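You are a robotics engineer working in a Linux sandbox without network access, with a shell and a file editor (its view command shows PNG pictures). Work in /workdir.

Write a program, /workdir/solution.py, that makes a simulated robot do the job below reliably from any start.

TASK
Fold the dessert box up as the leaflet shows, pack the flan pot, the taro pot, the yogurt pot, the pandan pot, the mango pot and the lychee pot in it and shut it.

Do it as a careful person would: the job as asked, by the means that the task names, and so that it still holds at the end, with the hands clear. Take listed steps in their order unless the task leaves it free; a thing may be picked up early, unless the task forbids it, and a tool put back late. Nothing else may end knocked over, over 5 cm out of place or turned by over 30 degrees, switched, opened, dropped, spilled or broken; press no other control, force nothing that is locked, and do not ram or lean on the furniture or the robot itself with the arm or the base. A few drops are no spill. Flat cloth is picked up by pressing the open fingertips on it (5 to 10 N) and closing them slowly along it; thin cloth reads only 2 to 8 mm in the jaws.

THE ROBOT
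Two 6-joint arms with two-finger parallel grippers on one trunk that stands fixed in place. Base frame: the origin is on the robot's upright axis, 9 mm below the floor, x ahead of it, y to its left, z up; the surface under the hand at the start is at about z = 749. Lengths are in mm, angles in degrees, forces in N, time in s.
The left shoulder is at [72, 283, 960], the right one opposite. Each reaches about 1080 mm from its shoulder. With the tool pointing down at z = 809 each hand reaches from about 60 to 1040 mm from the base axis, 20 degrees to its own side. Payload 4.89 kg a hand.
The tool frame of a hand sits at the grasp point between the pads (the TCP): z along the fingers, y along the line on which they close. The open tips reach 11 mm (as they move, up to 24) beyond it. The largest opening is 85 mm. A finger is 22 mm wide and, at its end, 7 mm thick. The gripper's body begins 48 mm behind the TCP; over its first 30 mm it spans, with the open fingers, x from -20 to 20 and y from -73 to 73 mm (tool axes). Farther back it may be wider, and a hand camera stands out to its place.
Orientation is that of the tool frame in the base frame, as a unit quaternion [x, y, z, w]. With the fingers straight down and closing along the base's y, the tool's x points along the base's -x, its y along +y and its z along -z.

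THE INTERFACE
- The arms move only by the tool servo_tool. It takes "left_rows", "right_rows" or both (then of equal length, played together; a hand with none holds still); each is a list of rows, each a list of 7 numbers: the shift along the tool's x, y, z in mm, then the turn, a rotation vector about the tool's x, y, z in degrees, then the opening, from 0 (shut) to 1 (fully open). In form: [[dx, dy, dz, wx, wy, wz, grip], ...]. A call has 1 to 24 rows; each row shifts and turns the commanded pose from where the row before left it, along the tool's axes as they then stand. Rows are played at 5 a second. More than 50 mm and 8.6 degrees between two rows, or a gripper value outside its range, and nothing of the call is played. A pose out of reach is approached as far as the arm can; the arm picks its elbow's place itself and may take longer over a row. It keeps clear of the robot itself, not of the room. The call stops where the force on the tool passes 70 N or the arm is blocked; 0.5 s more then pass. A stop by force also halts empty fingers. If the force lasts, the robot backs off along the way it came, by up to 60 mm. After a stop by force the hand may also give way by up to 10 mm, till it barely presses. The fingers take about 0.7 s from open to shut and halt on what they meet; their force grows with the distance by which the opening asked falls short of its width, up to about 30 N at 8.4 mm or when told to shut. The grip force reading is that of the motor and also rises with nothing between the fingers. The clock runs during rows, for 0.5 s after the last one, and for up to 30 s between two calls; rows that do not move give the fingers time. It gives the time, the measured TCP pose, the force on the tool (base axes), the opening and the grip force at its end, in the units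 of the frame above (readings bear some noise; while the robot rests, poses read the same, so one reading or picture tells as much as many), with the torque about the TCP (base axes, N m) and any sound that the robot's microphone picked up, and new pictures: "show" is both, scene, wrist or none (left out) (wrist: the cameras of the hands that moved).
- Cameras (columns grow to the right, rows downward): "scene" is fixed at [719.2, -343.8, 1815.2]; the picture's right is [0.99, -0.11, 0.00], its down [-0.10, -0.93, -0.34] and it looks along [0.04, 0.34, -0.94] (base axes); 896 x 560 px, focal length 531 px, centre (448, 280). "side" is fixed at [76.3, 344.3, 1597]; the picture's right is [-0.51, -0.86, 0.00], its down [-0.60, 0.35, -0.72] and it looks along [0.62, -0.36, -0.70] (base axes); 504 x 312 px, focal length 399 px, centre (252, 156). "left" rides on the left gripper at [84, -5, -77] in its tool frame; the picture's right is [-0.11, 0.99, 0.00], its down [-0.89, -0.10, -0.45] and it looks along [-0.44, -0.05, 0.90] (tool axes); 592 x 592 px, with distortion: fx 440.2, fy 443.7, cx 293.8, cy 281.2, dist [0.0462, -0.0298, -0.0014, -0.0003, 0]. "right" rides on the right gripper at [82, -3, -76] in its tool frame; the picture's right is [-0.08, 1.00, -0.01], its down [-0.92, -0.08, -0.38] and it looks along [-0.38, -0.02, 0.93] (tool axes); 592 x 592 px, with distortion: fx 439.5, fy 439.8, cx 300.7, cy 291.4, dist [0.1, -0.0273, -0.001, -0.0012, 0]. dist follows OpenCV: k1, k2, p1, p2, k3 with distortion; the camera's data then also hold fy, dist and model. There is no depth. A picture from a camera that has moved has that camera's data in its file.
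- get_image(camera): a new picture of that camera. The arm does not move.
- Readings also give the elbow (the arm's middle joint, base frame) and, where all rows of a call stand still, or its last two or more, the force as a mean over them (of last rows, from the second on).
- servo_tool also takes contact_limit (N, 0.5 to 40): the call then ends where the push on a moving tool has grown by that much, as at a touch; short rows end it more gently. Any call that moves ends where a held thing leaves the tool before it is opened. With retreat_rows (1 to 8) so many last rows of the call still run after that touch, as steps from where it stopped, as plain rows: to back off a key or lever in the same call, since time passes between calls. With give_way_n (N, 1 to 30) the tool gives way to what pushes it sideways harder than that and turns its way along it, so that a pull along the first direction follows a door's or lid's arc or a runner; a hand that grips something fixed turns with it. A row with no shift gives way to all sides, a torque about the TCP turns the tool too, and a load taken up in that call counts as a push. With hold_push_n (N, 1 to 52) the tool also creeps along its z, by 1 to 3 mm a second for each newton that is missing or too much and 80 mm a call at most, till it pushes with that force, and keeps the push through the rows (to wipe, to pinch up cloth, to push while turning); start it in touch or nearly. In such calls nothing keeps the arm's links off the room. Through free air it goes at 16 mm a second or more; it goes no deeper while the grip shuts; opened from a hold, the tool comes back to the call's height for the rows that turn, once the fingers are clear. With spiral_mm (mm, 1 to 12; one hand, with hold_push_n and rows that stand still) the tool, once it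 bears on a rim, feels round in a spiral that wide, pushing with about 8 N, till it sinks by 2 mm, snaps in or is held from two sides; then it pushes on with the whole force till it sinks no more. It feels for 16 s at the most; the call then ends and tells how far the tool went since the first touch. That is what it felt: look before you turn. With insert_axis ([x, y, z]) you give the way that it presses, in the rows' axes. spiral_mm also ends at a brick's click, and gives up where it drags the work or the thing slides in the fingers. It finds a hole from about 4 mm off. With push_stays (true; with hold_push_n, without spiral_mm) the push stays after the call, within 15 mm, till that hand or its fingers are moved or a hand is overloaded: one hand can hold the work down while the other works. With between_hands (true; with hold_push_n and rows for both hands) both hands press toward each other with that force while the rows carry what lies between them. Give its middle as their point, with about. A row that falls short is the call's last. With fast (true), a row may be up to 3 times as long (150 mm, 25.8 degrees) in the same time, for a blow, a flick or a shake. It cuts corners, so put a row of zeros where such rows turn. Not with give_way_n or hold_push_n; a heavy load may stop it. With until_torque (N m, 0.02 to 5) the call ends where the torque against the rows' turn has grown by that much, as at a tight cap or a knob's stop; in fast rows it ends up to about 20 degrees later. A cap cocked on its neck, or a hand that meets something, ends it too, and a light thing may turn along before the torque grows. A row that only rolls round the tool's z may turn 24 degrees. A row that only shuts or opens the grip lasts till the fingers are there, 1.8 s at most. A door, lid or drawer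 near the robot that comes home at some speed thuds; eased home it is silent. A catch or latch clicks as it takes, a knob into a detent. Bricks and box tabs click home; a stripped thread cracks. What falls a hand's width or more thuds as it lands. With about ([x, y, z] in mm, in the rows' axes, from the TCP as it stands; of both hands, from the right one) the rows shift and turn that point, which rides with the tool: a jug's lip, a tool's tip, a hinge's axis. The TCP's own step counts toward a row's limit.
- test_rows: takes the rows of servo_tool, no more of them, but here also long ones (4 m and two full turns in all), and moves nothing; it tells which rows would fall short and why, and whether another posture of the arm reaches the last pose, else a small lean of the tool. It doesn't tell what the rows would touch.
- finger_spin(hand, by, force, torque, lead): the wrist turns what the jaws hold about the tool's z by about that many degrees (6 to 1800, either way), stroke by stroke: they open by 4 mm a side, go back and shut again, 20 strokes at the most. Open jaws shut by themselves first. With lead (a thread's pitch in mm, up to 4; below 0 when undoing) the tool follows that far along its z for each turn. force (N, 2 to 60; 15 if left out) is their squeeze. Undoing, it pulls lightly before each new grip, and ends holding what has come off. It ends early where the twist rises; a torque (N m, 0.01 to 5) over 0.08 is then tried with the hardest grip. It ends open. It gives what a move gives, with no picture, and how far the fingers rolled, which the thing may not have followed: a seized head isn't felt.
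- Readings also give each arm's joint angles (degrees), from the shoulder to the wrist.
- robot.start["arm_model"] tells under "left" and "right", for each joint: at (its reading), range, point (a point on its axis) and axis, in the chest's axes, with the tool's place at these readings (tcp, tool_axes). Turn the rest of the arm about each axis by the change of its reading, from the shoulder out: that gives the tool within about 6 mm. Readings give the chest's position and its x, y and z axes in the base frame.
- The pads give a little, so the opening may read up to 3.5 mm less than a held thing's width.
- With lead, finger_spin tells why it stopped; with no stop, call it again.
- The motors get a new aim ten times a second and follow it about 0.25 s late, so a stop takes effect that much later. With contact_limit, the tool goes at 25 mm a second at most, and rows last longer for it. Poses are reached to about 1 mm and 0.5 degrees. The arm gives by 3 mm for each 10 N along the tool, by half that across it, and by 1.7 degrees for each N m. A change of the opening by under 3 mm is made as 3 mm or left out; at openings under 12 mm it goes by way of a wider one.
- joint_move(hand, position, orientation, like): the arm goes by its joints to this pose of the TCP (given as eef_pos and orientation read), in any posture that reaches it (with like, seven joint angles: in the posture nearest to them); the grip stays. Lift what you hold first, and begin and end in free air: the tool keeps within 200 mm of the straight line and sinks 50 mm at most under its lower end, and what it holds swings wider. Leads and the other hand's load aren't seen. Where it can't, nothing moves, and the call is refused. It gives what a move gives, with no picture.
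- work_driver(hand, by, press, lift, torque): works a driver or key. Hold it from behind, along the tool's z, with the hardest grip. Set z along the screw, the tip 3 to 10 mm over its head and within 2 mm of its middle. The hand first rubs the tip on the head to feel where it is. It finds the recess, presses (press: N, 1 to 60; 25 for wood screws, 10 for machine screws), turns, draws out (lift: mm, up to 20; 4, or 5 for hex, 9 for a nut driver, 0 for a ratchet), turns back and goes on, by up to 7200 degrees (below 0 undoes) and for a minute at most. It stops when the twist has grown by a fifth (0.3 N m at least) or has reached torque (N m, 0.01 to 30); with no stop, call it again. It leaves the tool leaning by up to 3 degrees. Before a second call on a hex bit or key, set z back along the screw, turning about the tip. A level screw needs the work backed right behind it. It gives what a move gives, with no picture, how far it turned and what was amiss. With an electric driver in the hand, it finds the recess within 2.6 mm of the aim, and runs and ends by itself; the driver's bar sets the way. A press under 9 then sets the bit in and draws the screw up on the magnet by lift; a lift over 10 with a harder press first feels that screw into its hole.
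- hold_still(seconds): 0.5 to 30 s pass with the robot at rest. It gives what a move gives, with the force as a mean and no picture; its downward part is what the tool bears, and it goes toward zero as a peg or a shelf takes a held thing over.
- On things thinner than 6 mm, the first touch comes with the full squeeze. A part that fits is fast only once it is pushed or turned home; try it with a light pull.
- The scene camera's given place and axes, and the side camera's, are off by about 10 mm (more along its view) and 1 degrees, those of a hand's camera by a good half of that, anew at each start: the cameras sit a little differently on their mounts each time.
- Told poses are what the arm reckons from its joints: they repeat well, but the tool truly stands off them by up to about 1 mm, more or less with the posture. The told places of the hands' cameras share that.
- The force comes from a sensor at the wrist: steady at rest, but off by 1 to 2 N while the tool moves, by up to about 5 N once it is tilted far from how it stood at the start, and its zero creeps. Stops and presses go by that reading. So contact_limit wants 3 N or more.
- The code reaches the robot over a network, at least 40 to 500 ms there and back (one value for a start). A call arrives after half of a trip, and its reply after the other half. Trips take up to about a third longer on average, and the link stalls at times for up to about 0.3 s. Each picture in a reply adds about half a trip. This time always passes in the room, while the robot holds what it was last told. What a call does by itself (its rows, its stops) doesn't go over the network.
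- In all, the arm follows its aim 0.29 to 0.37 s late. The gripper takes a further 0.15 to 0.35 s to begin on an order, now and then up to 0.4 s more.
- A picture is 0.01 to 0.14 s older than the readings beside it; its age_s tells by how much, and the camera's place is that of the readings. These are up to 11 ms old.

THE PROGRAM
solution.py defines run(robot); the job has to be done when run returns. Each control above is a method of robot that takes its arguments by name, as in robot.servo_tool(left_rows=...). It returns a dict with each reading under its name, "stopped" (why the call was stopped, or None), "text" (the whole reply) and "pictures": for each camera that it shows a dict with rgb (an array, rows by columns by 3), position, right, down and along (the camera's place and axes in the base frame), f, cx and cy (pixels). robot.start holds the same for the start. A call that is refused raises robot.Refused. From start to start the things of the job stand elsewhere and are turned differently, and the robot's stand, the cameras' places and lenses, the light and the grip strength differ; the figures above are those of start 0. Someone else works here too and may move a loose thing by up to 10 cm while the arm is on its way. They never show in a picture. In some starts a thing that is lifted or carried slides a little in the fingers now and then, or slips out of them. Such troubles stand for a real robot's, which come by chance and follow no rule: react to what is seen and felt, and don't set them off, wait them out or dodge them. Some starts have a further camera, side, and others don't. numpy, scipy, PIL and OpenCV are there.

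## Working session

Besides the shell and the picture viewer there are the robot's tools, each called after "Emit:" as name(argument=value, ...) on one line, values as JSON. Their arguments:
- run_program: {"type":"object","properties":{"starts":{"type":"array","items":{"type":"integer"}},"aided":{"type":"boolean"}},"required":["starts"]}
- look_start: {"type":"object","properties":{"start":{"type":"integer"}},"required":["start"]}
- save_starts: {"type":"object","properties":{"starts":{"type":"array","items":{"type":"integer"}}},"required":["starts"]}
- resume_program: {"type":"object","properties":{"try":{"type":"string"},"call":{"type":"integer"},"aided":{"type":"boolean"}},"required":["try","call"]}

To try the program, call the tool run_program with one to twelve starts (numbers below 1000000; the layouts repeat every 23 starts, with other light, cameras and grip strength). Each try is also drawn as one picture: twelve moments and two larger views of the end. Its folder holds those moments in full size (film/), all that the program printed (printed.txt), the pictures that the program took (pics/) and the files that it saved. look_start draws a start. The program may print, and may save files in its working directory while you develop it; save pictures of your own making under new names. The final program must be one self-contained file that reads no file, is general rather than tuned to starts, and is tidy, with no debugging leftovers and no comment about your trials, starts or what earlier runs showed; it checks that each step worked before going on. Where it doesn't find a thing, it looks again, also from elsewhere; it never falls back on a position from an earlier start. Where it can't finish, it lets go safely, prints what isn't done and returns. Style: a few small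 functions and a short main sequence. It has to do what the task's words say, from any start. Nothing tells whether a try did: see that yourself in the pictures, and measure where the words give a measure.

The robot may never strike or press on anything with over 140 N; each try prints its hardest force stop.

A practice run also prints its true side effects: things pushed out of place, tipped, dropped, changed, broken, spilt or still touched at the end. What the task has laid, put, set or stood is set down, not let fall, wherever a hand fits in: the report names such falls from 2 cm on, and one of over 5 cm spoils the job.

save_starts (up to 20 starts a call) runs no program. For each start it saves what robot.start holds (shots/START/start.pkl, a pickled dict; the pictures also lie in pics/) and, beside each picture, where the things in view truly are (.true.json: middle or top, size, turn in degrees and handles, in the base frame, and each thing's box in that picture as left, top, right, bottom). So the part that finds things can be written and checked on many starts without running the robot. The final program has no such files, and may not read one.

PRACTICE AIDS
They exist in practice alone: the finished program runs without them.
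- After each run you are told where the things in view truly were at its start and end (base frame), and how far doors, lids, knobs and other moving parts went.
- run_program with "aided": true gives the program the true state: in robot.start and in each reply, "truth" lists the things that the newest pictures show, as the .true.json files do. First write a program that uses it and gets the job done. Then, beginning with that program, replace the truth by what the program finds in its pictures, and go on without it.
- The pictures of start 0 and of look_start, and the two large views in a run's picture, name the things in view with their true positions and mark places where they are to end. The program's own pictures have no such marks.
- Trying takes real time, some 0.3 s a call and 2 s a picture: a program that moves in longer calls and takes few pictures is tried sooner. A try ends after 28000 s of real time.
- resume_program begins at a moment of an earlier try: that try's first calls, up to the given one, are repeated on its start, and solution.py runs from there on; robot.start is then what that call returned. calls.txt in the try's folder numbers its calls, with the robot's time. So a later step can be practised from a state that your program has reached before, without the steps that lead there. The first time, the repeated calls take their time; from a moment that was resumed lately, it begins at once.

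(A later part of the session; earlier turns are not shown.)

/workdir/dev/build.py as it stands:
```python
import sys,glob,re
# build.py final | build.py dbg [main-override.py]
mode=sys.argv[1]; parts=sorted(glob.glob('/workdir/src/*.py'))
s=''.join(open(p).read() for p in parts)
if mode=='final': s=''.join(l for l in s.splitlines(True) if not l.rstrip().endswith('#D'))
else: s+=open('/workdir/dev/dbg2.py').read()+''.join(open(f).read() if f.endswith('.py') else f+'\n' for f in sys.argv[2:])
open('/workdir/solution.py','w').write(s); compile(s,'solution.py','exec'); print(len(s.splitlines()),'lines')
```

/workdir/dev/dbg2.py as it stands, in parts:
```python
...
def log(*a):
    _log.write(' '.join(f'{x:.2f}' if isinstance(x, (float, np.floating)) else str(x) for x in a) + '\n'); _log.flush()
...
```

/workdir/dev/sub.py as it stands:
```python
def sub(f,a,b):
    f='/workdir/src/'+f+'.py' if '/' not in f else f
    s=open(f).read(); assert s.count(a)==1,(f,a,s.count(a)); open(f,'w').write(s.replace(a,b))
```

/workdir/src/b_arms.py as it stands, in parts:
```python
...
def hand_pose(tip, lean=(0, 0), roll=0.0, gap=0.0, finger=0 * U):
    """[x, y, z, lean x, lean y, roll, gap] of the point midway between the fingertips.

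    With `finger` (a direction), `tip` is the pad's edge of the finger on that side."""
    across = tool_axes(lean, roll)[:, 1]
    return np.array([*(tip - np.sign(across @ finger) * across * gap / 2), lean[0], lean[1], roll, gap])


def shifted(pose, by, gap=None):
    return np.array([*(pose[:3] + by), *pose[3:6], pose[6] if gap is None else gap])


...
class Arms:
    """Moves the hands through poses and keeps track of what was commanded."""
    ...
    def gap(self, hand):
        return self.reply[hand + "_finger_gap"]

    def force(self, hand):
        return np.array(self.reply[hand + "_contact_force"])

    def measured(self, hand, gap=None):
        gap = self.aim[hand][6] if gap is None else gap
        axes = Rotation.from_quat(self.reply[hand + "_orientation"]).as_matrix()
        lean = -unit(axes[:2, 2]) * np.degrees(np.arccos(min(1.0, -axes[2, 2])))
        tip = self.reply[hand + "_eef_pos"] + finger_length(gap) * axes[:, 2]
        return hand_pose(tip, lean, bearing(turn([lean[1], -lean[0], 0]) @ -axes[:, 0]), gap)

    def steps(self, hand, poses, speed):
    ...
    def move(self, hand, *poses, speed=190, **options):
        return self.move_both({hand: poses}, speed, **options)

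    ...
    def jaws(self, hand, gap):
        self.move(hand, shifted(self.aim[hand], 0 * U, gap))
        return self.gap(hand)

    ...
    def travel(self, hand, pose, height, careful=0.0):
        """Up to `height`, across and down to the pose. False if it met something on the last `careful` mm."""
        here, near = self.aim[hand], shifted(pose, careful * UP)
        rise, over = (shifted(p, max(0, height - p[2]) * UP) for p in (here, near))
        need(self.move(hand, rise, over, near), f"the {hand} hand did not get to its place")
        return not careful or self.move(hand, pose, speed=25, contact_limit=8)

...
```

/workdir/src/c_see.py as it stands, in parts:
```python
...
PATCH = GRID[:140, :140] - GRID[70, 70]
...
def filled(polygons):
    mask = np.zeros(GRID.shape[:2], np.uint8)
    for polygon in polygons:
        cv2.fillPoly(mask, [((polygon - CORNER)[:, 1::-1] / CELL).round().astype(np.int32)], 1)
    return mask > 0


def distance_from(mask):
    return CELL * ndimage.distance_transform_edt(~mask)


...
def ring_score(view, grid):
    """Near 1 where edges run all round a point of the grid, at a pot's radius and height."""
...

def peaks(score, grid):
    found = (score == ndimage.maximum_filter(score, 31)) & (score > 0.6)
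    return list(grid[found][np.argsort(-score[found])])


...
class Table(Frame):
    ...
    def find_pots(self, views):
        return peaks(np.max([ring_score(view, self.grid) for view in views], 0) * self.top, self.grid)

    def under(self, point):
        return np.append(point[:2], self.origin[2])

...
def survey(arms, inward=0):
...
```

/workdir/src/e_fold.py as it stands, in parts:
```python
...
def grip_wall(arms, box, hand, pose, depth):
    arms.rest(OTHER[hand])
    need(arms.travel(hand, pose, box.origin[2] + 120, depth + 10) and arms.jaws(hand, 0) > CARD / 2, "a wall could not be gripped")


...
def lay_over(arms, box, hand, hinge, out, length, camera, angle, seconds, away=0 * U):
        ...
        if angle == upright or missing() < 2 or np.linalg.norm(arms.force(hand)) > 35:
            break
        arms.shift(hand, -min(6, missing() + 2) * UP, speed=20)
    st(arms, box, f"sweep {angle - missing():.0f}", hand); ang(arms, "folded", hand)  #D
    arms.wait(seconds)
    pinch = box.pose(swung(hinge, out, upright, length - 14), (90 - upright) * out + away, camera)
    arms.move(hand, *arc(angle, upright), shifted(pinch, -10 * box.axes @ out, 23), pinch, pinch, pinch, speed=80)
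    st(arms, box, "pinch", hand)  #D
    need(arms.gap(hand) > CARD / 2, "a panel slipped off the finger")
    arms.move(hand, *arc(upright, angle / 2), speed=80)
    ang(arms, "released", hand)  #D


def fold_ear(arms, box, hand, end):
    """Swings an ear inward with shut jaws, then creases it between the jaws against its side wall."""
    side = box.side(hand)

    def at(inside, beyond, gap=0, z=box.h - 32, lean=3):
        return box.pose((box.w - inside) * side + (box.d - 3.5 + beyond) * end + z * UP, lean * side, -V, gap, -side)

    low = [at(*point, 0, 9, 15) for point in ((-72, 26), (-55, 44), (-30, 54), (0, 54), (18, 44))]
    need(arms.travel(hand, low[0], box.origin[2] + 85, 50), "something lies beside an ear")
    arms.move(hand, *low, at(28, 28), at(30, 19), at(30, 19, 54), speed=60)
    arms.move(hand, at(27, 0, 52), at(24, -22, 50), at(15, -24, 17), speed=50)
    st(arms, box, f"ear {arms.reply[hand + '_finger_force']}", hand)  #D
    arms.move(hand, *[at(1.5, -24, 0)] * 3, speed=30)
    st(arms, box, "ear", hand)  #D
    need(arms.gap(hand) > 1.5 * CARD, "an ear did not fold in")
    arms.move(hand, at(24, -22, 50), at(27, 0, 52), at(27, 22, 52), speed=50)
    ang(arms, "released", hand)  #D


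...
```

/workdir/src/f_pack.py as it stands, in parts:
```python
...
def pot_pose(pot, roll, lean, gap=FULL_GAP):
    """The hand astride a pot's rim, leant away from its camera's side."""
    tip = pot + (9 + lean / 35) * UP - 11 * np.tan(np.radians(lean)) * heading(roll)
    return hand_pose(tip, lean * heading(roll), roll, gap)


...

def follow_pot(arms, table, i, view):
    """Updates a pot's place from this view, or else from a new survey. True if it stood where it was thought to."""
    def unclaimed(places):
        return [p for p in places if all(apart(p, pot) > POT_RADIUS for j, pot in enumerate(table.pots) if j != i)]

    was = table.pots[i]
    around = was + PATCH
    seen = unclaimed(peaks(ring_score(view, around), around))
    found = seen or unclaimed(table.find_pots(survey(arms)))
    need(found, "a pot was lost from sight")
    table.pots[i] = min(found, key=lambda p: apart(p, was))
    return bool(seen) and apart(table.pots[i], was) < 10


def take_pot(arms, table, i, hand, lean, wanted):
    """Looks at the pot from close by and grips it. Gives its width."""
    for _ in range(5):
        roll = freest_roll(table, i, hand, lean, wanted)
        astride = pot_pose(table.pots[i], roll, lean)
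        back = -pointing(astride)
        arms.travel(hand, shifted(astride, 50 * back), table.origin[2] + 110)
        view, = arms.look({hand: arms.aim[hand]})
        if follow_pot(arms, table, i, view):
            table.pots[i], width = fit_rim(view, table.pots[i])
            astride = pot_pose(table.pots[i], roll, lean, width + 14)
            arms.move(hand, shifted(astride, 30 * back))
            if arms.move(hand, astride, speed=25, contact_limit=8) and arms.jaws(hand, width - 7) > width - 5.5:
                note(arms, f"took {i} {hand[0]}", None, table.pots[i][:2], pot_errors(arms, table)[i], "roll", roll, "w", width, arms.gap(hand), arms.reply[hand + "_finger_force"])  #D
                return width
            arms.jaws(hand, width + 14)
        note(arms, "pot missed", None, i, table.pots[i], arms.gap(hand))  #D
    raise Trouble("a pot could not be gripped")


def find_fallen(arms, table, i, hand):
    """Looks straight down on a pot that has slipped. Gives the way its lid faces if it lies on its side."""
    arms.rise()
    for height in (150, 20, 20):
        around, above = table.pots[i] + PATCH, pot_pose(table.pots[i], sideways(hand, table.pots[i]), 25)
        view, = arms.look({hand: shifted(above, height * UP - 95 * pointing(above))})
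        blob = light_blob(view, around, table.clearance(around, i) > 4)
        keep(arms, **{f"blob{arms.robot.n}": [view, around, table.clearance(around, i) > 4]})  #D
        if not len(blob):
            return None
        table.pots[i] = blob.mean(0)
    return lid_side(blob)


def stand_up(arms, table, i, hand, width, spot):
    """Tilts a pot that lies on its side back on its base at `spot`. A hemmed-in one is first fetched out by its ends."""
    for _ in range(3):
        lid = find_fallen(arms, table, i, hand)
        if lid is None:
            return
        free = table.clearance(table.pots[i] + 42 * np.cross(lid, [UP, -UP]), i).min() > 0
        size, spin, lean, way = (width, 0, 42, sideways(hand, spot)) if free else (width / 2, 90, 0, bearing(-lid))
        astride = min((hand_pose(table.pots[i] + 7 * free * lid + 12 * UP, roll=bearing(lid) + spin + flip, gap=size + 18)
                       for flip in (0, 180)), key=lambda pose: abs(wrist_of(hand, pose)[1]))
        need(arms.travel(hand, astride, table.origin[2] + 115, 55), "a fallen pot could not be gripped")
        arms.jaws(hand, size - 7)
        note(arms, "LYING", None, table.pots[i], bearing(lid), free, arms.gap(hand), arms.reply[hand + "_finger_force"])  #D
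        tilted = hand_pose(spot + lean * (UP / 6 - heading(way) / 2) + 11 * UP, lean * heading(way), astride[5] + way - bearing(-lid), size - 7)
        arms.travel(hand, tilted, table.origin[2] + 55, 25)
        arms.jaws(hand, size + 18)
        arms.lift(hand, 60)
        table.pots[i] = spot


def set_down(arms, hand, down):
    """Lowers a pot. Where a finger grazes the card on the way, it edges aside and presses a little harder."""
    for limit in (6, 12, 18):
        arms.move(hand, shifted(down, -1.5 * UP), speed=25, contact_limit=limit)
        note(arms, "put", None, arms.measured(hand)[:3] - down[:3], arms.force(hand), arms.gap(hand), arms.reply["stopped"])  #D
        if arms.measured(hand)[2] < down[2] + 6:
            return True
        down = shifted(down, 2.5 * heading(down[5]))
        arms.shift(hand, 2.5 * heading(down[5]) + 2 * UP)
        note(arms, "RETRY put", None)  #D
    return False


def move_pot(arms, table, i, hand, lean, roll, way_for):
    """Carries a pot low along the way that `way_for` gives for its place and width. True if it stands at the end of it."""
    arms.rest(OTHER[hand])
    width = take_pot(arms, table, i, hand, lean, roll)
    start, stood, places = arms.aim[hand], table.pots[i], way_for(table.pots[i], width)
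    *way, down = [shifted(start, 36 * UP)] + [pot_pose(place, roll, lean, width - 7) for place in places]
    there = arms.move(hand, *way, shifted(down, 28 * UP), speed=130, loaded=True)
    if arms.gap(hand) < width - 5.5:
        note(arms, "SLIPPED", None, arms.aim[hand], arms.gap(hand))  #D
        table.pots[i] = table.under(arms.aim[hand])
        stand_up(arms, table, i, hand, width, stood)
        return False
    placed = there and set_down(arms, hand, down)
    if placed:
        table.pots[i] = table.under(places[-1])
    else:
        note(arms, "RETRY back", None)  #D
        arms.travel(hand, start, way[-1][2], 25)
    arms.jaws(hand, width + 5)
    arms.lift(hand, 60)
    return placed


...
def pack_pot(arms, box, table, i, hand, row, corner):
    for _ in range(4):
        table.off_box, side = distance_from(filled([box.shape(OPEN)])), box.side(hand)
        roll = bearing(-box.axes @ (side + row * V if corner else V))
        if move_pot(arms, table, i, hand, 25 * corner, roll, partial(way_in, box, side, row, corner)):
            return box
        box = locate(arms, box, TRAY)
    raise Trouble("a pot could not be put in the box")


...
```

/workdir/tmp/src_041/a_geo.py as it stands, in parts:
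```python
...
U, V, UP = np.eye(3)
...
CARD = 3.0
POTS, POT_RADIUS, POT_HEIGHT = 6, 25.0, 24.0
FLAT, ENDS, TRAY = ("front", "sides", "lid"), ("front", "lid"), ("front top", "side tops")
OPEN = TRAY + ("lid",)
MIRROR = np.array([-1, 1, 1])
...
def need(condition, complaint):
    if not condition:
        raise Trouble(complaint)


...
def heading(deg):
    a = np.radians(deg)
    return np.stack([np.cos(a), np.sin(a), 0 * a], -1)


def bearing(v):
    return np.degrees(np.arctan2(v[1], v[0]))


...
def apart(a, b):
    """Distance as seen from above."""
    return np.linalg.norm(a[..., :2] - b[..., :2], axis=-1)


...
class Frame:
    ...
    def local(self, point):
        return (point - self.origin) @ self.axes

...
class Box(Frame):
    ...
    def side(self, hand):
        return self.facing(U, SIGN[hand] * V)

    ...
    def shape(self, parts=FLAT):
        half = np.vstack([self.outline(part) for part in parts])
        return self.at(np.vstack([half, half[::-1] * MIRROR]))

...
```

```bash
cd /workdir && cp -r src tmp/src_046 && python3 - <<'E'
exec(open('dev/sub.py').read())
sub('a_geo','POTS, POT_RADIUS, POT_HEIGHT = 6, 25.0, 24.0\n','POTS, POT_RADIUS, POT_HEIGHT = 6, 25.0, 24.0\nSQUEEZE = 5.0\n')
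sub('b_arms','''    def force(self, hand):''','''    def holds(self, hand):
        return self.gap(hand) > self.aim[hand][6] + 1.2

    def force(self, hand):''')
sub('e_fold','((-72, 26), (-55, 44), (-30, 54), (0, 54), (18, 44))','((-70, 20), (-50, 37), (-29, 48), (-5, 52), (18, 44))')
sub('c_see','''def peaks(score, grid):
    found = (score == ndimage.maximum_filter(score, 31)) & (score > 0.6)''','''def peaks(score, grid, least=0.6):
    found = (score == ndimage.maximum_filter(score, 31)) & (score > least)''')
sub('c_see','''    def under(self, point):''','''    def claim(self, i, places):
        """Takes the nearest of these places at which no other pot stands for this pot's. False if there is none."""
        free = [p for p in places if all(apart(p, pot) > POT_RADIUS for j, pot in enumerate(self.pots) if j != i)]
        self.pots[i] = min(free, key=partial(apart, self.pots[i]), default=self.pots[i])
        return bool(free)

    def under(self, point):''')
s=open('src/f_pack.py').read()
a,b=s.index('def follow_pot'),s.index('def take_pot')
s=s[:a]+'''def follow_pot(arms, table, i, view):
    """Updates a pot's place from this view, or else from a new survey. True if it stood where it was thought to."""
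    was, around = table.pots[i], table.pots[i] + PATCH
    if table.claim(i, peaks(ring_score(view, around), around)):
        return apart(table.pots[i], was) < 10
    need(table.claim(i, table.find_pots(survey(arms))), "a pot was lost from sight")
    return False


'''+s[b:]
open('src/f_pack.py','w').write(s)
sub('f_pack','''            if arms.move(hand, astride, speed=25, contact_limit=8) and arms.jaws(hand, width - 7) > width - 5.5:''',
'''            if arms.move(hand, astride, speed=25, contact_limit=8) and arms.jaws(hand, width - SQUEEZE):''')
sub('b_arms','''        self.move(hand, shifted(self.aim[hand], 0 * U, gap))
        return self.gap(hand)''','''        self.move(hand, shifted(self.aim[hand], 0 * U, gap))
        return self.holds(hand)''')
sub('e_fold','arms.jaws(hand, 0) > CARD / 2,','arms.jaws(hand, 0),')
sub('e_fold','need(arms.gap(hand) > CARD / 2, "a panel','need(arms.holds(hand), "a panel')
sub('f_pack','''        if not len(blob):
            return None''','''        log("ring", ring_score(view, around).max(), len(blob))  #D
        if table.claim(i, peaks(ring_score(view, around), around, 0.7)) or not len(blob):
            return None''')
sub('f_pack','arms.jaws(hand, size - 7)','arms.jaws(hand, size - SQUEEZE)')
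sub('f_pack','''        tilted = hand_pose(spot + lean * (UP / 6 - heading(way) / 2) + 11 * UP, lean * heading(way), astride[5] + way - bearing(-lid), size - 7)
        arms.travel(hand, tilted, table.origin[2] + 55, 25)''','''        tip, roll = spot + lean * (UP / 6 - heading(way) / 2) + 11 * UP, astride[5] + way - bearing(-lid)
        arms.travel(hand, hand_pose(tip, lean * heading(way), roll, size - SQUEEZE), table.origin[2] + 55, 25)''')
sub('f_pack','''speed=25, contact_limit=limit)
''','''speed=25, loaded=True, contact_limit=limit)
''')
sub('f_pack','''        if arms.measured(hand)[2] < down[2] + 6:
            return True''','''        if arms.measured(hand)[2] < down[2] + 6 or not arms.holds(hand):
            return arms.holds(hand)''')
sub('f_pack','''pot_pose(place, roll, lean, width - 7) for place in places]
    there = arms.move(hand, *way, shifted(down, 28 * UP), speed=130, loaded=True)
    if arms.gap(hand) < width - 5.5:''','''pot_pose(place, roll, lean, width - SQUEEZE) for place in places]
    placed = arms.move(hand, *way, shifted(down, 28 * UP), speed=130, loaded=True) and set_down(arms, hand, down)
    if not arms.holds(hand):''')
sub('f_pack','''        stand_up(arms, table, i, hand, width, stood)
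        return False
    placed = there and set_down(arms, hand, down)
''','''        stand_up(arms, table, i, hand, width, stood)
        return False
''')
sub('f_pack','''        table.off_box, side = distance_from(filled([box.shape(OPEN)])), box.side(hand)
''','''        side, fell_in = box.side(hand), all(abs(box.local(table.pots[i])[:2]) < (box.w, box.d))
        table.off_box = distance_from(~filled([box.shape(TRAY)]) if fell_in else filled([box.shape(OPEN)]))
''')
E
cat > dev/t_drop.py <<'E'

# harness: lets chosen pots go over the box
ang = lambda *a: None
DROP = {'n': 0, 'armed': None, 'rng': None}
_pack_pot = pack_pot
def pack_pot(arms, box, table, i, *a):
    if DROP['rng'] is None:
        DROP['rng'] = np.random.default_rng(int(box.w * 1000)); DROP['which'] = DROP['rng'].permutation(6)[:3]
    DROP['armed'] = box if DROP['n'] in DROP['which'] else None; DROP['n'] += 1
    return _pack_pot(arms, box, table, i, *a)
_move = Arms.move
def dropping(self, hand, *poses, speed=190, **o):
    box = DROP['armed']
    if not (box and o.get('loaded') and speed == 130): return _move(self, hand, *poses, speed=speed, **o)
    DROP['armed'] = None
    path = self.steps(hand, poses, speed)
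    over = [k for k, p in enumerate(path) if all(abs(box.local(p[:3])[:2]) < (box.w - 5, box.d - 5))]
    k = DROP['rng'].choice(over)
    _move(self, hand, *path[1:k], *[shifted(p, 0 * U, p[6] + 8) for p in path[k:k + 2]], speed=speed * 1.1)
    _move(self, hand, shifted(self.aim[hand], 10 * UP, path[-1][6]))
    self.robot.get_image(camera='scene'); self.robot.get_image(camera=hand)
    log('DROPPED', DROP['n'], box.local(path[k][:3]), *[f"{n[:4]}{box.local(np.array(t['centre']))}/{t['tilt']}" for n, t in self.robot.T.items() if n.endswith('pot') and apart(np.array(t['centre']), box.origin) < 200])
    return False
Arms.move = dropping
E
python3 dev/build.py dbg dev/t_drop.py; sed -n '/^def set_down/,/^def park/p' src/f_pack.py
```

```text
1272 lines
def set_down(arms, hand, down):
    """Lowers a pot. Where a finger grazes the card on the way, it edges aside and presses a little harder."""
    for limit in (6, 12, 18):
        arms.move(hand, shifted(down, -1.5 * UP), speed=25, loaded=True, contact_limit=limit)
        note(arms, "put", None, arms.measured(hand)[:3] - down[:3], arms.force(hand), arms.gap(hand), arms.reply["stopped"])  #D
        if arms.measured(hand)[2] < down[2] + 6 or not arms.holds(hand):
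            return arms.holds(hand)
        down = shifted(down, 2.5 * heading(down[5]))
        arms.shift(hand, 2.5 * heading(down[5]) + 2 * UP)
        note(arms, "RETRY put", None)  #D
    return False


def move_pot(arms, table, i, hand, lean, roll, way_for):
    """Carries a pot low along the way that `way_for` gives for its place and width. True if it stands at the end of it."""
    arms.rest(OTHER[hand])
    width = take_pot(arms, table, i, hand, lean, roll)
    start, stood, places = arms.aim[hand], table.pots[i], way_for(table.pots[i], width)
    *way, down = [shifted(start, 36 * UP)] + [pot_pose(place, roll, lean, width - SQUEEZE) for place in places]
    placed = arms.move(hand, *way, shifted(down, 28 * UP), speed=130, loaded=True) and set_down(arms, hand, down)
    if not arms.holds(hand):
        note(arms, "SLIPPED", None, arms.aim[hand], arms.gap(hand))  #D
        table.pots[i] = table.under(arms.aim[hand])
        stand_up(arms, table, i, hand, width, stood)
        return False
    if placed:
        table.pots[i] = table.under(places[-1])
    else:
        note(arms, "RETRY back", None)  #D
        arms.travel(hand, start, way[-1][2], 25)
    arms.jaws(hand, width + 5)
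    arms.lift(hand, 60)
    return placed


def park(arms, table, moves):
```

Emit:
run_program(starts=[108,99,95,62,117,119,123,125], aided=true)

```text
start 108: the program ran to its end; ended at 983 s after 455 calls; force stops 0; side effects: order taro was dropped, not set down; order lychee was dropped, not set down; taro pot was let fall 5 cm into its place; lychee pot was let fall 6 cm into its place; picture: runs/050_start108/film.png
truly, at the start (base frame, mm): dessert box middle [747.0, -94.0, 734.0], turned -161.0 degrees; flan pot middle [605.0, -421.0, 745.0], turned 167.0 degrees; dessert box inside top [748.0, -96.0, 735.0], turned -161.0 degrees; taro pot middle [889.0, 206.0, 745.0], turned 21.0 degrees; yogurt pot middle [735.0, -515.0, 745.0], turned -179.0 degrees; pandan pot middle [940.0, -430.0, 745.0], turned -54.0 degrees; mango pot middle [919.0, 67.0, 745.0], turned -117.0 degrees; lychee pot middle [776.0, 153.0, 745.0], turned -161.0 degrees; dessert box inner wall middle [693.0, 63.0, 734.0], turned to -0.0 degrees (shut 90.0, open 0.0); dessert box right lid wing middle [717.0, -329.0, 734.0], turned to 0.0 degrees (shut 90.0, open 0.0); dessert box right front ear middle [603.0, -34.0, 734.0], turned to -0.0 degrees (shut 90.0, open 0.0); dessert box wall top middle [702.0, 35.0, 734.0], turned to -0.0 degrees (shut 90.0, open 0.0); dessert box right back ear middle [672.0, -233.0, 734.0], turned to 0.0 degrees (shut 90.0, open 0.0); dessert box front wall middle [712.0, 7.0, 734.0], turned to -0.0 degrees (shut 90.0, open 0.0); dessert box right side middle [637.0, -133.0, 734.0], turned to 0.0 degrees (shut 90.0, open 0.0); dessert box lid middle [816.0, -291.0, 734.0], turned to 0.0 degrees (shut 90.0, open 0.0)
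truly, at the end (base frame, mm): dessert box middle [671.0, -120.0, 734.0], turned 71.0 degrees; flan pot middle [644.0, -112.0, 748.0], turned 158.0 degrees; dessert box inside top [669.0, -119.0, 735.0], turned 71.0 degrees; taro pot middle [673.0, -51.0, 748.0], turned 74.0 degrees; yogurt pot middle [626.0, -159.0, 748.0], turned 173.0 degrees; pandan pot middle [674.0, -173.0, 748.0], turned -64.0 degrees; mango pot middle [712.0, -75.0, 748.0], turned -116.0 degrees; lychee pot middle [691.0, -124.0, 748.0], turned -164.0 degrees; dessert box left side middle [642.0, -205.0, 761.0], turned to 90.3 degrees (shut 90.0, open 0.0); dessert box left front ear middle [724.0, -204.0, 760.0], turned to 89.6 degrees (shut 90.0, open 0.0); dessert box left lid wing middle [471.0, -139.0, 819.0], turned to 97.8 degrees (shut 90.0, open 0.0); dessert box left back ear middle [580.0, -153.0, 760.0], turned to 92.7 degrees (shut 90.0, open 0.0); dessert box wall top middle [744.0, -145.0, 787.0], turned to 88.5 degrees (shut 90.0, open 0.0)
truly, parts that move: dessert box inner wall turns from 90 (shut) to 0 (open) degrees: -0 at the start, -0 to 103.5 on the way, 90.7 at the end; dessert box right lid wing turns from 90 (shut) to 0 (open) degrees: 0 at the start, 0 to 167.1 on the way, 97.6 at the end; dessert box right front ear turns from 90 (shut) to 0 (open) degrees: -0 at the start, -75.3 to 172 on the way, 89.6 at the end; dessert box wall top turns from 90 (shut) to 0 (open) degrees: -0 at the start, -0 to 97.7 on the way, 88.5 at the end; dessert box right back ear turns from 90 (shut) to 0 (open) degrees: 0 at the start, -75.2 to 172 on the way, 95.3 at the end; dessert box front wall turns from 90 (shut) to 0 (open) degrees: -0 at the start, -0.2 to 90.3 on the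 way, 89.5 at the end; dessert box right side turns from 90 (shut) to 0 (open) degrees: 0 at the start, 0 to 160 on the way, 91.4 at the end; dessert box lid turns from 90 (shut) to 0 (open) degrees: 0 at the start, -0.5 to 0 on the way, -0.5 at the end
Not done: pack the pots, shut the lid (a pot could not be gripped).

start 99: the program ran to its end; ended at 935 s after 396 calls; force stops 0; side effects: order flan was dropped, not set down; order lychee was dropped, not set down; flan pot was let fall 5 cm into its place; lychee pot was let fall 6 cm into its place; picture: runs/050_start99/film.png
truly, at the start (base frame, mm): dessert box middle [762.0, 18.0, 735.0], turned 169.0 degrees; flan pot middle [697.0, -361.0, 745.0], turned -146.0 degrees; dessert box inside top [762.0, 16.0, 737.0], turned 169.0 degrees; taro pot middle [836.0, 301.0, 745.0], turned 54.0 degrees; yogurt pot middle [984.0, 250.0, 745.0], turned -53.0 degrees; pandan pot middle [939.0, -393.0, 745.0], turned 134.0 degrees; mango pot middle [666.0, 263.0, 745.0], turned -154.0 degrees; lychee pot middle [1020.0, -211.0, 745.0], turned -120.0 degrees; dessert box right front ear middle [655.0, 150.0, 735.0], turned to -0.0 degrees (shut 90.0, open 0.0); dessert box right lid wing middle [603.0, -164.0, 735.0], turned to 0.0 degrees (shut 90.0, open 0.0); dessert box lid flap middle [703.0, -279.0, 735.0], turned to 0.0 degrees (shut 90.0, open 0.0); dessert box lid middle [721.0, -185.0, 735.0], turned to 0.0 degrees (shut 90.0, open 0.0); dessert box inner wall middle [794.0, 177.0, 735.0], turned to -0.0 degrees (shut 90.0, open 0.0); dessert box wall top middle [788.0, 149.0, 735.0], turned to -0.0 degrees (shut 90.0, open 0.0); dessert box right back ear middle [613.0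, -60.0, 735.0], turned to 0.0 degrees (shut 90.0, open 0.0); dessert box front wall middle [783.0, 121.0, 735.0], turned to -0.0 degrees (shut 90.0, open 0.0)
truly, at the end (base frame, mm): dessert box middle [662.0, -30.0, 735.0], turned 90.0 degrees; flan pot middle [630.0, -92.0, 748.0], turned -147.0 degrees; dessert box inside top [660.0, -30.0, 737.0], turned 90.0 degrees; taro pot middle [682.0, -32.0, 748.0], turned 56.0 degrees; yogurt pot middle [885.0, 373.0, 745.0], turned -46.0 degrees; pandan pot middle [636.0, -31.0, 748.0], turned 162.0 degrees; mango pot middle [669.0, 291.0, 745.0], turned -157.0 degrees; lychee pot middle [683.0, -84.0, 748.0], turned -122.0 degrees; dessert box left lid wing middle [483.0, -128.0, 822.0], turned to 98.4 degrees (shut 90.0, open 0.0); dessert box left side middle [661.0, -136.0, 761.0], turned to 90.4 degrees (shut 90.0, open 0.0); dessert box left back ear middle [585.0, -107.0, 760.0], turned to 91.2 degrees (shut 90.0, open 0.0)
truly, parts that move: dessert box right front ear turns from 90 (shut) to 0 (open) degrees: -0 at the start, -76.9 to 172 on the way, 89.6 at the end; dessert box right lid wing turns from 90 (shut) to 0 (open) degrees: 0 at the start, 0 to 169.1 on the way, 99.1 at the end; dessert box lid flap turns from 90 (shut) to 0 (open) degrees: 0 at the start, -0.6 to 96.8 on the way, 54.2 at the end; dessert box lid turns from 90 (shut) to 0 (open) degrees: 0 at the start, -0.5 to 0.2 on the way, -0.3 at the end; dessert box inner wall turns from 90 (shut) to 0 (open) degrees: -0 at the start, -0 to 104.3 on the way, 88.6 at the end; dessert box wall top turns from 90 (shut) to 0 (open) degrees: -0 at the start, -0 to 98.2 on the way, 90.6 at the end; dessert box right back ear turns from 90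 (shut) to 0 (open) degrees: 0 at the start, -77 to 172 on the way, 92.8 at the end; dessert box front wall turns from 90 (shut) to 0 (open) degrees: -0 at the start, -0.2 to 91.3 on the way, 89.4 at the end
Not done: pack the pots, shut the lid (a pot could not be gripped).

start 95: the program ran to its end; ended at 829 s after 366 calls; force stops 0; side effects: pandan pot was let fall 4 cm into its place; picture: runs/050_start95/film.png
truly, at the start (base frame, mm): dessert box middle [770.0, -167.0, 732.0], turned 149.0 degrees; flan pot middle [987.0, 59.0, 743.0], turned -45.0 degrees; dessert box inside top [769.0, -168.0, 734.0], turned 149.0 degrees; taro pot middle [612.0, -479.0, 743.0], turned 172.0 degrees; yogurt pot middle [722.0, -590.0, 743.0], turned -42.0 degrees; pandan pot middle [1018.0, -624.0, 743.0], turned 13.0 degrees; mango pot middle [793.0, 104.0, 743.0], turned 131.0 degrees; lychee pot middle [817.0, 231.0, 743.0], turned -162.0 degrees; dessert box lid flap middle [614.0, -427.0, 732.0], turned to 0.0 degrees (shut 90.0, open 0.0); dessert box right lid wing middle [569.0, -291.0, 732.0], turned to 0.0 degrees (shut 90.0, open 0.0); dessert box lid middle [664.0, -344.0, 732.0], turned to -0.0 degrees (shut 90.0, open 0.0); dessert box right back ear middle [613.0, -196.0, 732.0], turned to 0.0 degrees (shut 90.0, open 0.0); dessert box back wall middle [715.0, -258.0, 732.0], turned to -0.0 degrees (shut 90.0, open 0.0); dessert box left lid wing middle [755.0, -403.0, 732.0], turned to 0.0 degrees (shut 90.0, open 0.0)
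truly, at the end (base frame, mm): dessert box middle [742.0, -43.0, 732.0], turned 80.0 degrees; flan pot middle [787.0, 317.0, 743.0], turned -38.0 degrees; dessert box inside top [740.0, -43.0, 734.0], turned 80.0 degrees; taro pot middle [708.0, -35.0, 746.0], turned -156.0 degrees; yogurt pot middle [722.0, -590.0, 743.0], turned -42.0 degrees; pandan pot middle [712.0, -78.0, 759.0], turned -6.0 degrees; mango pot middle [877.0, 291.0, 743.0], turned 130.0 degrees; lychee pot middle [763.0, -48.0, 746.0], turned 124.0 degrees; dessert box left lid wing middle [550.0, -99.0, 818.0], turned to 98.2 degrees (shut 90.0, open 0.0)
truly, parts that move: dessert box lid flap turns from 90 (shut) to 0 (open) degrees: 0 at the start, -0.7 to 95.5 on the way, 51.9 at the end; dessert box right lid wing turns from 90 (shut) to 0 (open) degrees: 0 at the start, 0 to 167.3 on the way, 98 at the end; dessert box lid turns from 90 (shut) to 0 (open) degrees: -0 at the start, -0.4 to 0.1 on the way, -0.4 at the end; dessert box right back ear turns from 90 (shut) to 0 (open) degrees: 0 at the start, -74.4 to 172 on the way, 89.7 at the end; dessert box back wall turns from 90 (shut) to 0 (open) degrees: -0 at the start, -0 to 81.8 on the way, 32.9 at the end; dessert box left lid wing turns from 90 (shut) to 0 (open) degrees: 0 at the start, 0 to 168.9 on the way, 98.2 at the end; dessert box left back ear turns from 90 (shut) to 0 (open) degrees: 0 at the start, -41.2 to 172 on the way, 93.1 at the end; dessert box left side turns from 90 (shut) to 0 (open) degrees: 0 at the start, 0 to 160.1 on the way, 90.1 at the end
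Not done: pack the pots, shut the lid (a pot could not be gripped).

start 62: the program ran to its end; ended at 828 s after 344 calls; force stops 0; side effects: order flan was dropped, not set down; flan pot was let fall 5 cm into its place; picture: runs/050_start62/film.png
truly, at the start (base frame, mm): dessert box middle [747.0, -94.0, 734.0], turned -161.0 degrees; flan pot middle [605.0, -422.0, 745.0], turned 167.0 degrees; dessert box inside top [748.0, -96.0, 735.0], turned -161.0 degrees; taro pot middle [889.0, 205.0, 745.0], turned 21.0 degrees; yogurt pot middle [734.0, -516.0, 745.0], turned -179.0 degrees; pandan pot middle [940.0, -431.0, 745.0], turned -54.0 degrees; mango pot middle [919.0, 66.0, 745.0], turned -117.0 degrees; lychee pot middle [776.0, 153.0, 745.0], turned -161.0 degrees; dessert box inner wall middle [693.0, 63.0, 734.0], turned to -0.0 degrees (shut 90.0, open 0.0); dessert box right lid wing middle [717.0, -330.0, 734.0], turned to 0.0 degrees (shut 90.0, open 0.0); dessert box wall top middle [702.0, 35.0, 734.0], turned to -0.0 degrees (shut 90.0, open 0.0); dessert box right back ear middle [672.0, -233.0, 734.0], turned to 0.0 degrees (shut 90.0, open 0.0); dessert box front wall middle [712.0, 7.0, 734.0], turned to -0.0 degrees (shut 90.0, open 0.0); dessert box left front ear middle [823.0, 43.0, 734.0], turned to -0.0 degrees (shut 90.0, open 0.0); dessert box lid middle [816.0, -292.0, 734.0], turned to 0.0 degrees (shut 90.0, open 0.0); dessert box right front ear middle [603.0, -34.0, 734.0], turned to -0.0 degrees (shut 90.0, open 0.0)
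truly, at the end (base frame, mm): dessert box middle [704.0, -95.0, 734.0], turned 80.0 degrees; flan pot middle [674.0, -164.0, 757.0], turned 172.0 degrees; dessert box inside top [702.0, -94.0, 735.0], turned 80.0 degrees; taro pot middle [889.0, 205.0, 745.0], turned 21.0 degrees; yogurt pot middle [734.0, -516.0, 745.0], turned -179.0 degrees; pandan pot middle [884.0, -469.0, 745.0], turned -57.0 degrees; mango pot middle [724.0, -98.0, 748.0], turned -132.0 degrees; lychee pot middle [796.0, 180.0, 745.0], turned -158.0 degrees; dessert box left lid wing middle [510.0, -144.0, 821.0], turned to 98.1 degrees (shut 90.0, open 0.0); dessert box left side middle [688.0, -183.0, 761.0], turned to 90.7 degrees (shut 90.0, open 0.0); dessert box left back ear middle [619.0, -141.0, 760.0], turned to 93.4 degrees (shut 90.0, open 0.0); dessert box left front ear middle [769.0, -169.0, 760.0], turned to 89.6 degrees (shut 90.0, open 0.0)
truly, parts that move: dessert box inner wall turns from 90 (shut) to 0 (open) degrees: -0 at the start, -0 to 108.8 on the way, 90.4 at the end; dessert box right lid wing turns from 90 (shut) to 0 (open) degrees: 0 at the start, 0 to 166 on the way, 97 at the end; dessert box wall top turns from 90 (shut) to 0 (open) degrees: -0 at the start, -0 to 97.8 on the way, 88.8 at the end; dessert box right back ear turns from 90 (shut) to 0 (open) degrees: 0 at the start, -77.4 to 172 on the way, 91 at the end; dessert box front wall turns from 90 (shut) to 0 (open) degrees: -0 at the start, -0.4 to 91 on the way, 89.5 at the end; dessert box left front ear turns from 90 (shut) to 0 (open) degrees: -0 at the start, -76.8 to 172 on the way, 89.6 at the end; dessert box lid turns from 90 (shut) to 0 (open) degrees: 0 at the start, -0.6 to 0 on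 the way, -0.6 at the end; dessert box right front ear turns from 90 (shut) to 0 (open) degrees: -0 at the start, -77.5 to 172 on the way, 89.6 at the end
Not done: pack the pots, shut the lid (a pot could not be gripped).

start 117: the program ran to its end; ended at 930 s after 415 calls; force stops 0; side effects: order lychee was dropped, not set down; lychee pot was let fall 6 cm into its place; picture: runs/050_start117/film.png
truly, at the start (base frame, mm): dessert box middle [802.0, 145.0, 735.0], turned 179.0 degrees; flan pot middle [1027.0, -151.0, 745.0], turned 78.0 degrees; dessert box inside top [802.0, 143.0, 736.0], turned 179.0 degrees; taro pot middle [597.0, 230.0, 745.0], turned 138.0 degrees; yogurt pot middle [773.0, -315.0, 745.0], turned 5.0 degrees; pandan pot middle [817.0, 434.0, 745.0], turned 109.0 degrees; mango pot middle [635.0, 329.0, 745.0], turned 144.0 degrees; lychee pot middle [979.0, -259.0, 745.0], turned 134.0 degrees; dessert box right front ear middle [668.0, 255.0, 735.0], turned to -0.0 degrees (shut 90.0, open 0.0); dessert box right side middle [667.0, 146.0, 735.0], turned to 0.0 degrees (shut 90.0, open 0.0); dessert box right lid wing middle [676.0, -70.0, 735.0], turned to 0.0 degrees (shut 90.0, open 0.0); dessert box right back ear middle [666.0, 40.0, 735.0], turned to 0.0 degrees (shut 90.0, open 0.0); dessert box wall top middle [803.0, 286.0, 735.0], turned to -0.0 degrees (shut 90.0, open 0.0); dessert box front wall middle [803.0, 254.0, 735.0], turned to -0.0 degrees (shut 90.0, open 0.0); dessert box inner wall middle [804.0, 318.0, 735.0], turned to -0.0 degrees (shut 90.0, open 0.0); dessert box lid flap middle [799.0, -167.0, 735.0], turned to 0.0 degrees (shut 90.0, open 0.0)
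truly, at the end (base frame, mm): dessert box middle [677.0, 67.0, 735.0], turned 104.0 degrees; flan pot middle [867.0, -259.0, 745.0], turned 74.0 degrees; dessert box inside top [675.0, 66.0, 736.0], turned 104.0 degrees; taro pot middle [573.0, 388.0, 745.0], turned 153.0 degrees; yogurt pot middle [773.0, -315.0, 745.0], turned 5.0 degrees; pandan pot middle [817.0, 434.0, 745.0], turned 109.0 degrees; mango pot middle [697.0, 72.0, 748.0], turned 126.0 degrees; lychee pot middle [679.0, 11.0, 748.0], turned 102.0 degrees; dessert box right side middle [651.0, 170.0, 764.0], turned to 90.5 degrees (shut 90.0, open 0.0); dessert box right lid wing middle [475.0, 119.0, 827.0], turned to 93.9 degrees (shut 90.0, open 0.0); dessert box right back ear middle [586.0, 123.0, 763.0], turned to 93.7 degrees (shut 90.0, open 0.0); dessert box right front ear middle [734.0, 157.0, 763.0], turned to 89.6 degrees (shut 90.0, open 0.0)
truly, parts that move: dessert box right front ear turns from 90 (shut) to 0 (open) degrees: -0 at the start, -70.8 to 172 on the way, 89.6 at the end; dessert box right side turns from 90 (shut) to 0 (open) degrees: 0 at the start, 0 to 158.6 on the way, 90.5 at the end; dessert box right lid wing turns from 90 (shut) to 0 (open) degrees: 0 at the start, 0 to 161.1 on the way, 93.9 at the end; dessert box right back ear turns from 90 (shut) to 0 (open) degrees: 0 at the start, -70.5 to 172 on the way, 93.7 at the end; dessert box wall top turns from 90 (shut) to 0 (open) degrees: -0 at the start, -0 to 97.7 on the way, 89.8 at the end; dessert box front wall turns from 90 (shut) to 0 (open) degrees: -0 at the start, -0.2 to 90.9 on the way, 89.5 at the end; dessert box inner wall turns from 90 (shut) to 0 (open) degrees: -0 at the start, -0 to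 103.2 on the way, 89.5 at the end; dessert box lid flap turns from 90 (shut) to 0 (open) degrees: 0 at the start, -0.8 to 97.2 on the way, 55 at the end
Not done: pack the pots, shut the lid (a pot could not be gripped).

start 119: the program ran to its end; ended at 928 s after 401 calls; force stops 0; side effects: yogurt pot was let fall 5 cm into its place; picture: runs/050_start119/film.png
truly, at the start (base frame, mm): dessert box middle [808.0, 220.0, 738.0], turned 176.0 degrees; flan pot middle [979.0, -1.0, 749.0], turned -74.0 degrees; dessert box inside top [808.0, 218.0, 740.0], turned 176.0 degrees; taro pot middle [907.0, -181.0, 749.0], turned -3.0 degrees; yogurt pot middle [706.0, -175.0, 749.0], turned -139.0 degrees; pandan pot middle [795.0, 634.0, 749.0], turned -113.0 degrees; mango pot middle [686.0, 625.0, 749.0], turned -157.0 degrees; lychee pot middle [871.0, 536.0, 749.0], turned 86.0 degrees; dessert box right lid wing middle [675.0, 27.0, 738.0], turned to 0.0 degrees (shut 90.0, open 0.0); dessert box right back ear middle [672.0, 128.0, 738.0], turned to 0.0 degrees (shut 90.0, open 0.0); dessert box right front ear middle [688.0, 334.0, 738.0], turned to -0.0 degrees (shut 90.0, open 0.0); dessert box lid flap middle [785.0, -71.0, 738.0], turned to 0.0 degrees (shut 90.0, open 0.0); dessert box lid middle [793.0, 21.0, 738.0], turned to 0.0 degrees (shut 90.0, open 0.0); dessert box right side middle [680.0, 230.0, 738.0], turned to 0.0 degrees (shut 90.0, open 0.0); dessert box back wall middle [800.0, 118.0, 738.0], turned to -0.0 degrees (shut 90.0, open 0.0)
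truly, at the end (base frame, mm): dessert box middle [678.0, 66.0, 738.0], turned -79.0 degrees; flan pot middle [693.0, 66.0, 752.0], turned -89.0 degrees; dessert box inside top [679.0, 67.0, 740.0], turned -79.0 degrees; taro pot middle [676.0, 142.0, 752.0], turned 178.0 degrees; yogurt pot middle [736.0, 84.0, 762.0], turned -159.0 degrees; pandan pot middle [795.0, 634.0, 749.0], turned -113.0 degrees; mango pot middle [646.0, 46.0, 752.0], turned 21.0 degrees; lychee pot middle [871.0, 536.0, 749.0], turned 86.0 degrees; dessert box left side middle [658.0, 168.0, 764.0], turned to 89.8 degrees (shut 90.0, open 0.0); dessert box left front ear middle [592.0, 123.0, 764.0], turned to 89.6 degrees (shut 90.0, open 0.0); dessert box left lid wing middle [829.0, 193.0, 822.0], turned to 97.5 degrees (shut 90.0, open 0.0); dessert box left back ear middle [735.0, 153.0, 764.0], turned to 91.6 degrees (shut 90.0, open 0.0)
truly, parts that move: dessert box right lid wing turns from 90 (shut) to 0 (open) degrees: 0 at the start, 0 to 168.7 on the way, 99 at the end; dessert box right back ear turns from 90 (shut) to 0 (open) degrees: 0 at the start, -76.5 to 172 on the way, 92.6 at the end; dessert box right front ear turns from 90 (shut) to 0 (open) degrees: -0 at the start, -76.7 to 172 on the way, 89.6 at the end; dessert box lid flap turns from 90 (shut) to 0 (open) degrees: 0 at the start, -0.9 to 94.6 on the way, 51.6 at the end; dessert box lid turns from 90 (shut) to 0 (open) degrees: 0 at the start, -0.8 to 0.2 on the way, -0.8 at the end; dessert box right side turns from 90 (shut) to 0 (open) degrees: 0 at the start, 0 to 160.3 on the way, 90.8 at the end; dessert box back wall turns from 90 (shut) to 0 (open) degrees: -0 at the start, -0.4 to 82.1 on the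 way, 33.1 at the end; dessert box inner wall turns from 90 (shut) to 0 (open) degrees: -0 at the start, -0 to 107.4 on the way, 85.4 at the end
Not done: pack the pots, shut the lid (a pot could not be gripped).

start 123: the program ran to its end; ended at 938 s after 409 calls; force stops 0; side effects: order yogurt was dropped, not set down; yogurt pot was let fall 6 cm into its place; picture: runs/050_start123/film.png
truly, at the start (base frame, mm): dessert box middle [794.0, 6.0, 737.0], turned -166.0 degrees; flan pot middle [833.0, -483.0, 747.0], turned 159.0 degrees; dessert box inside top [795.0, 4.0, 739.0], turned -166.0 degrees; taro pot middle [919.0, -401.0, 747.0], turned 70.0 degrees; yogurt pot middle [765.0, 305.0, 747.0], turned 95.0 degrees; pandan pot middle [939.0, 282.0, 747.0], turned 81.0 degrees; mango pot middle [758.0, -396.0, 747.0], turned 13.0 degrees; lychee pot middle [902.0, 429.0, 747.0], turned -77.0 degrees; dessert box inner wall middle [752.0, 174.0, 737.0], turned to -0.0 degrees (shut 90.0, open 0.0); dessert box right back ear middle [691.0, -127.0, 737.0], turned to 0.0 degrees (shut 90.0, open 0.0); dessert box wall top middle [760.0, 142.0, 737.0], turned to -0.0 degrees (shut 90.0, open 0.0); dessert box right front ear middle [640.0, 75.0, 737.0], turned to -0.0 degrees (shut 90.0, open 0.0); dessert box front wall middle [768.0, 110.0, 737.0], turned to -0.0 degrees (shut 90.0, open 0.0); dessert box right lid wing middle [729.0, -231.0, 737.0], turned to 0.0 degrees (shut 90.0, open 0.0); dessert box right side middle [666.0, -27.0, 737.0], turned to 0.0 degrees (shut 90.0, open 0.0); dessert box left front ear middle [897.0, 140.0, 737.0], turned to -0.0 degrees (shut 90.0, open 0.0)
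truly, at the end (base frame, mm): dessert box middle [723.0, -66.0, 737.0], turned 86.0 degrees; flan pot middle [687.0, -122.0, 750.0], turned 163.0 degrees; dessert box inside top [721.0, -66.0, 739.0], turned 86.0 degrees; taro pot middle [693.0, -64.0, 750.0], turned 72.0 degrees; yogurt pot middle [749.0, 6.0, 750.0], turned 103.0 degrees; pandan pot middle [876.0, 284.0, 747.0], turned 80.0 degrees; mango pot middle [742.0, -125.0, 750.0], turned 9.0 degrees; lychee pot middle [744.0, -66.0, 750.0], turned -76.0 degrees; dessert box left lid wing middle [536.0, -150.0, 828.0], turned to 97.6 degrees (shut 90.0, open 0.0)
truly, parts that move: dessert box inner wall turns from 90 (shut) to 0 (open) degrees: -0 at the start, -0 to 103.6 on the way, 85.2 at the end; dessert box right back ear turns from 90 (shut) to 0 (open) degrees: 0 at the start, -71.5 to 172 on the way, 91.5 at the end; dessert box wall top turns from 90 (shut) to 0 (open) degrees: -0 at the start, -0 to 98.3 on the way, 94.1 at the end; dessert box right front ear turns from 90 (shut) to 0 (open) degrees: -0 at the start, -71.9 to 172 on the way, 89.6 at the end; dessert box front wall turns from 90 (shut) to 0 (open) degrees: -0 at the start, -0.1 to 91.4 on the way, 89.6 at the end; dessert box right lid wing turns from 90 (shut) to 0 (open) degrees: 0 at the start, 0 to 166.6 on the way, 97.1 at the end; dessert box right side turns from 90 (shut) to 0 (open) degrees: 0 at the start, 0 to 159 on the way, 91.3 at the end; dessert box left front ear turns from 90 (shut) to 0 (open) degrees: -0 at the start, -73.3 to 172 on the way, 89.6 at the end
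Not done: pack the pots, shut the lid (a pot could not be gripped).

start 125: the program ran to its end; ended at 986 s after 433 calls; force stops 0; side effects: yogurt pot was let fall 5 cm into its place; picture: runs/050_start125/film.png
truly, at the start (base frame, mm): dessert box middle [769.0, -149.0, 738.0], turned -158.0 degrees; flan pot middle [607.0, -623.0, 748.0], turned 92.0 degrees; dessert box inside top [770.0, -150.0, 739.0], turned -158.0 degrees; taro pot middle [928.0, -476.0, 748.0], turned -148.0 degrees; yogurt pot middle [671.0, -476.0, 748.0], turned 21.0 degrees; pandan pot middle [1030.0, 162.0, 748.0], turned -51.0 degrees; mango pot middle [822.0, 188.0, 748.0], turned -121.0 degrees; lychee pot middle [776.0, 263.0, 748.0], turned 32.0 degrees; dessert box right back ear middle [692.0, -294.0, 738.0], turned to 0.0 degrees (shut 90.0, open 0.0); dessert box right side middle [652.0, -196.0, 738.0], turned to 0.0 degrees (shut 90.0, open 0.0); dessert box right lid wing middle [741.0, -387.0, 738.0], turned to 0.0 degrees (shut 90.0, open 0.0); dessert box right front ear middle [612.0, -98.0, 738.0], turned to -0.0 degrees (shut 90.0, open 0.0); dessert box inner wall middle [707.0, 5.0, 738.0], turned to -0.0 degrees (shut 90.0, open 0.0); dessert box back wall middle [809.0, -247.0, 738.0], turned to -0.0 degrees (shut 90.0, open 0.0); dessert box wall top middle [718.0, -22.0, 738.0], turned to -0.0 degrees (shut 90.0, open 0.0); dessert box lid middle [847.0, -340.0, 738.0], turned to 0.0 degrees (shut 90.0, open 0.0)
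truly, at the end (base frame, mm): dessert box middle [692.0, -112.0, 738.0], turned 75.0 degrees; flan pot middle [662.0, -103.0, 751.0], turned 44.0 degrees; dessert box inside top [690.0, -111.0, 739.0], turned 75.0 degrees; taro pot middle [697.0, -170.0, 751.0], turned -151.0 degrees; yogurt pot middle [647.0, -152.0, 751.0], turned 16.0 degrees; pandan pot middle [727.0, -65.0, 751.0], turned -54.0 degrees; mango pot middle [708.0, -125.0, 751.0], turned -128.0 degrees; lychee pot middle [675.0, -54.0, 751.0], turned 33.0 degrees; dessert box left side middle [667.0, -208.0, 764.0], turned to 90.6 degrees (shut 90.0, open 0.0); dessert box left lid wing middle [664.0, -200.0, 768.0], turned to 98.0 degrees (shut 90.0, open 0.0); dessert box left back ear middle [601.0, -160.0, 764.0], turned to 90.5 degrees (shut 90.0, open 0.0); dessert box left front ear middle [748.0, -198.0, 764.0], turned to 89.6 degrees (shut 90.0, open 0.0); dessert box lid middle [685.0, -110.0, 788.0], turned to 94.2 degrees (shut 90.0, open 0.0)
truly, parts that move: dessert box right back ear turns from 90 (shut) to 0 (open) degrees: 0 at the start, -77.1 to 172 on the way, 90.8 at the end; dessert box right side turns from 90 (shut) to 0 (open) degrees: 0 at the start, 0 to 160.5 on the way, 90.7 at the end; dessert box right lid wing turns from 90 (shut) to 0 (open) degrees: 0 at the start, 0 to 164.8 on the way, 95.8 at the end; dessert box right front ear turns from 90 (shut) to 0 (open) degrees: -0 at the start, -77.3 to 172 on the way, 89.6 at the end; dessert box inner wall turns from 90 (shut) to 0 (open) degrees: -0 at the start, -0 to 109.6 on the way, 95.8 at the end; dessert box back wall turns from 90 (shut) to 0 (open) degrees: -0 at the start, -0.1 to 90.6 on the way, 87.8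 at the end; dessert box wall top turns from 90 (shut) to 0 (open) degrees: -0 at the start, -0 to 97.9 on the way, 83.3 at the end; dessert box lid turns from 90 (shut) to 0 (open) degrees: 0 at the start, -0.5 to 94.2 on the way, 94.2 at the end
```

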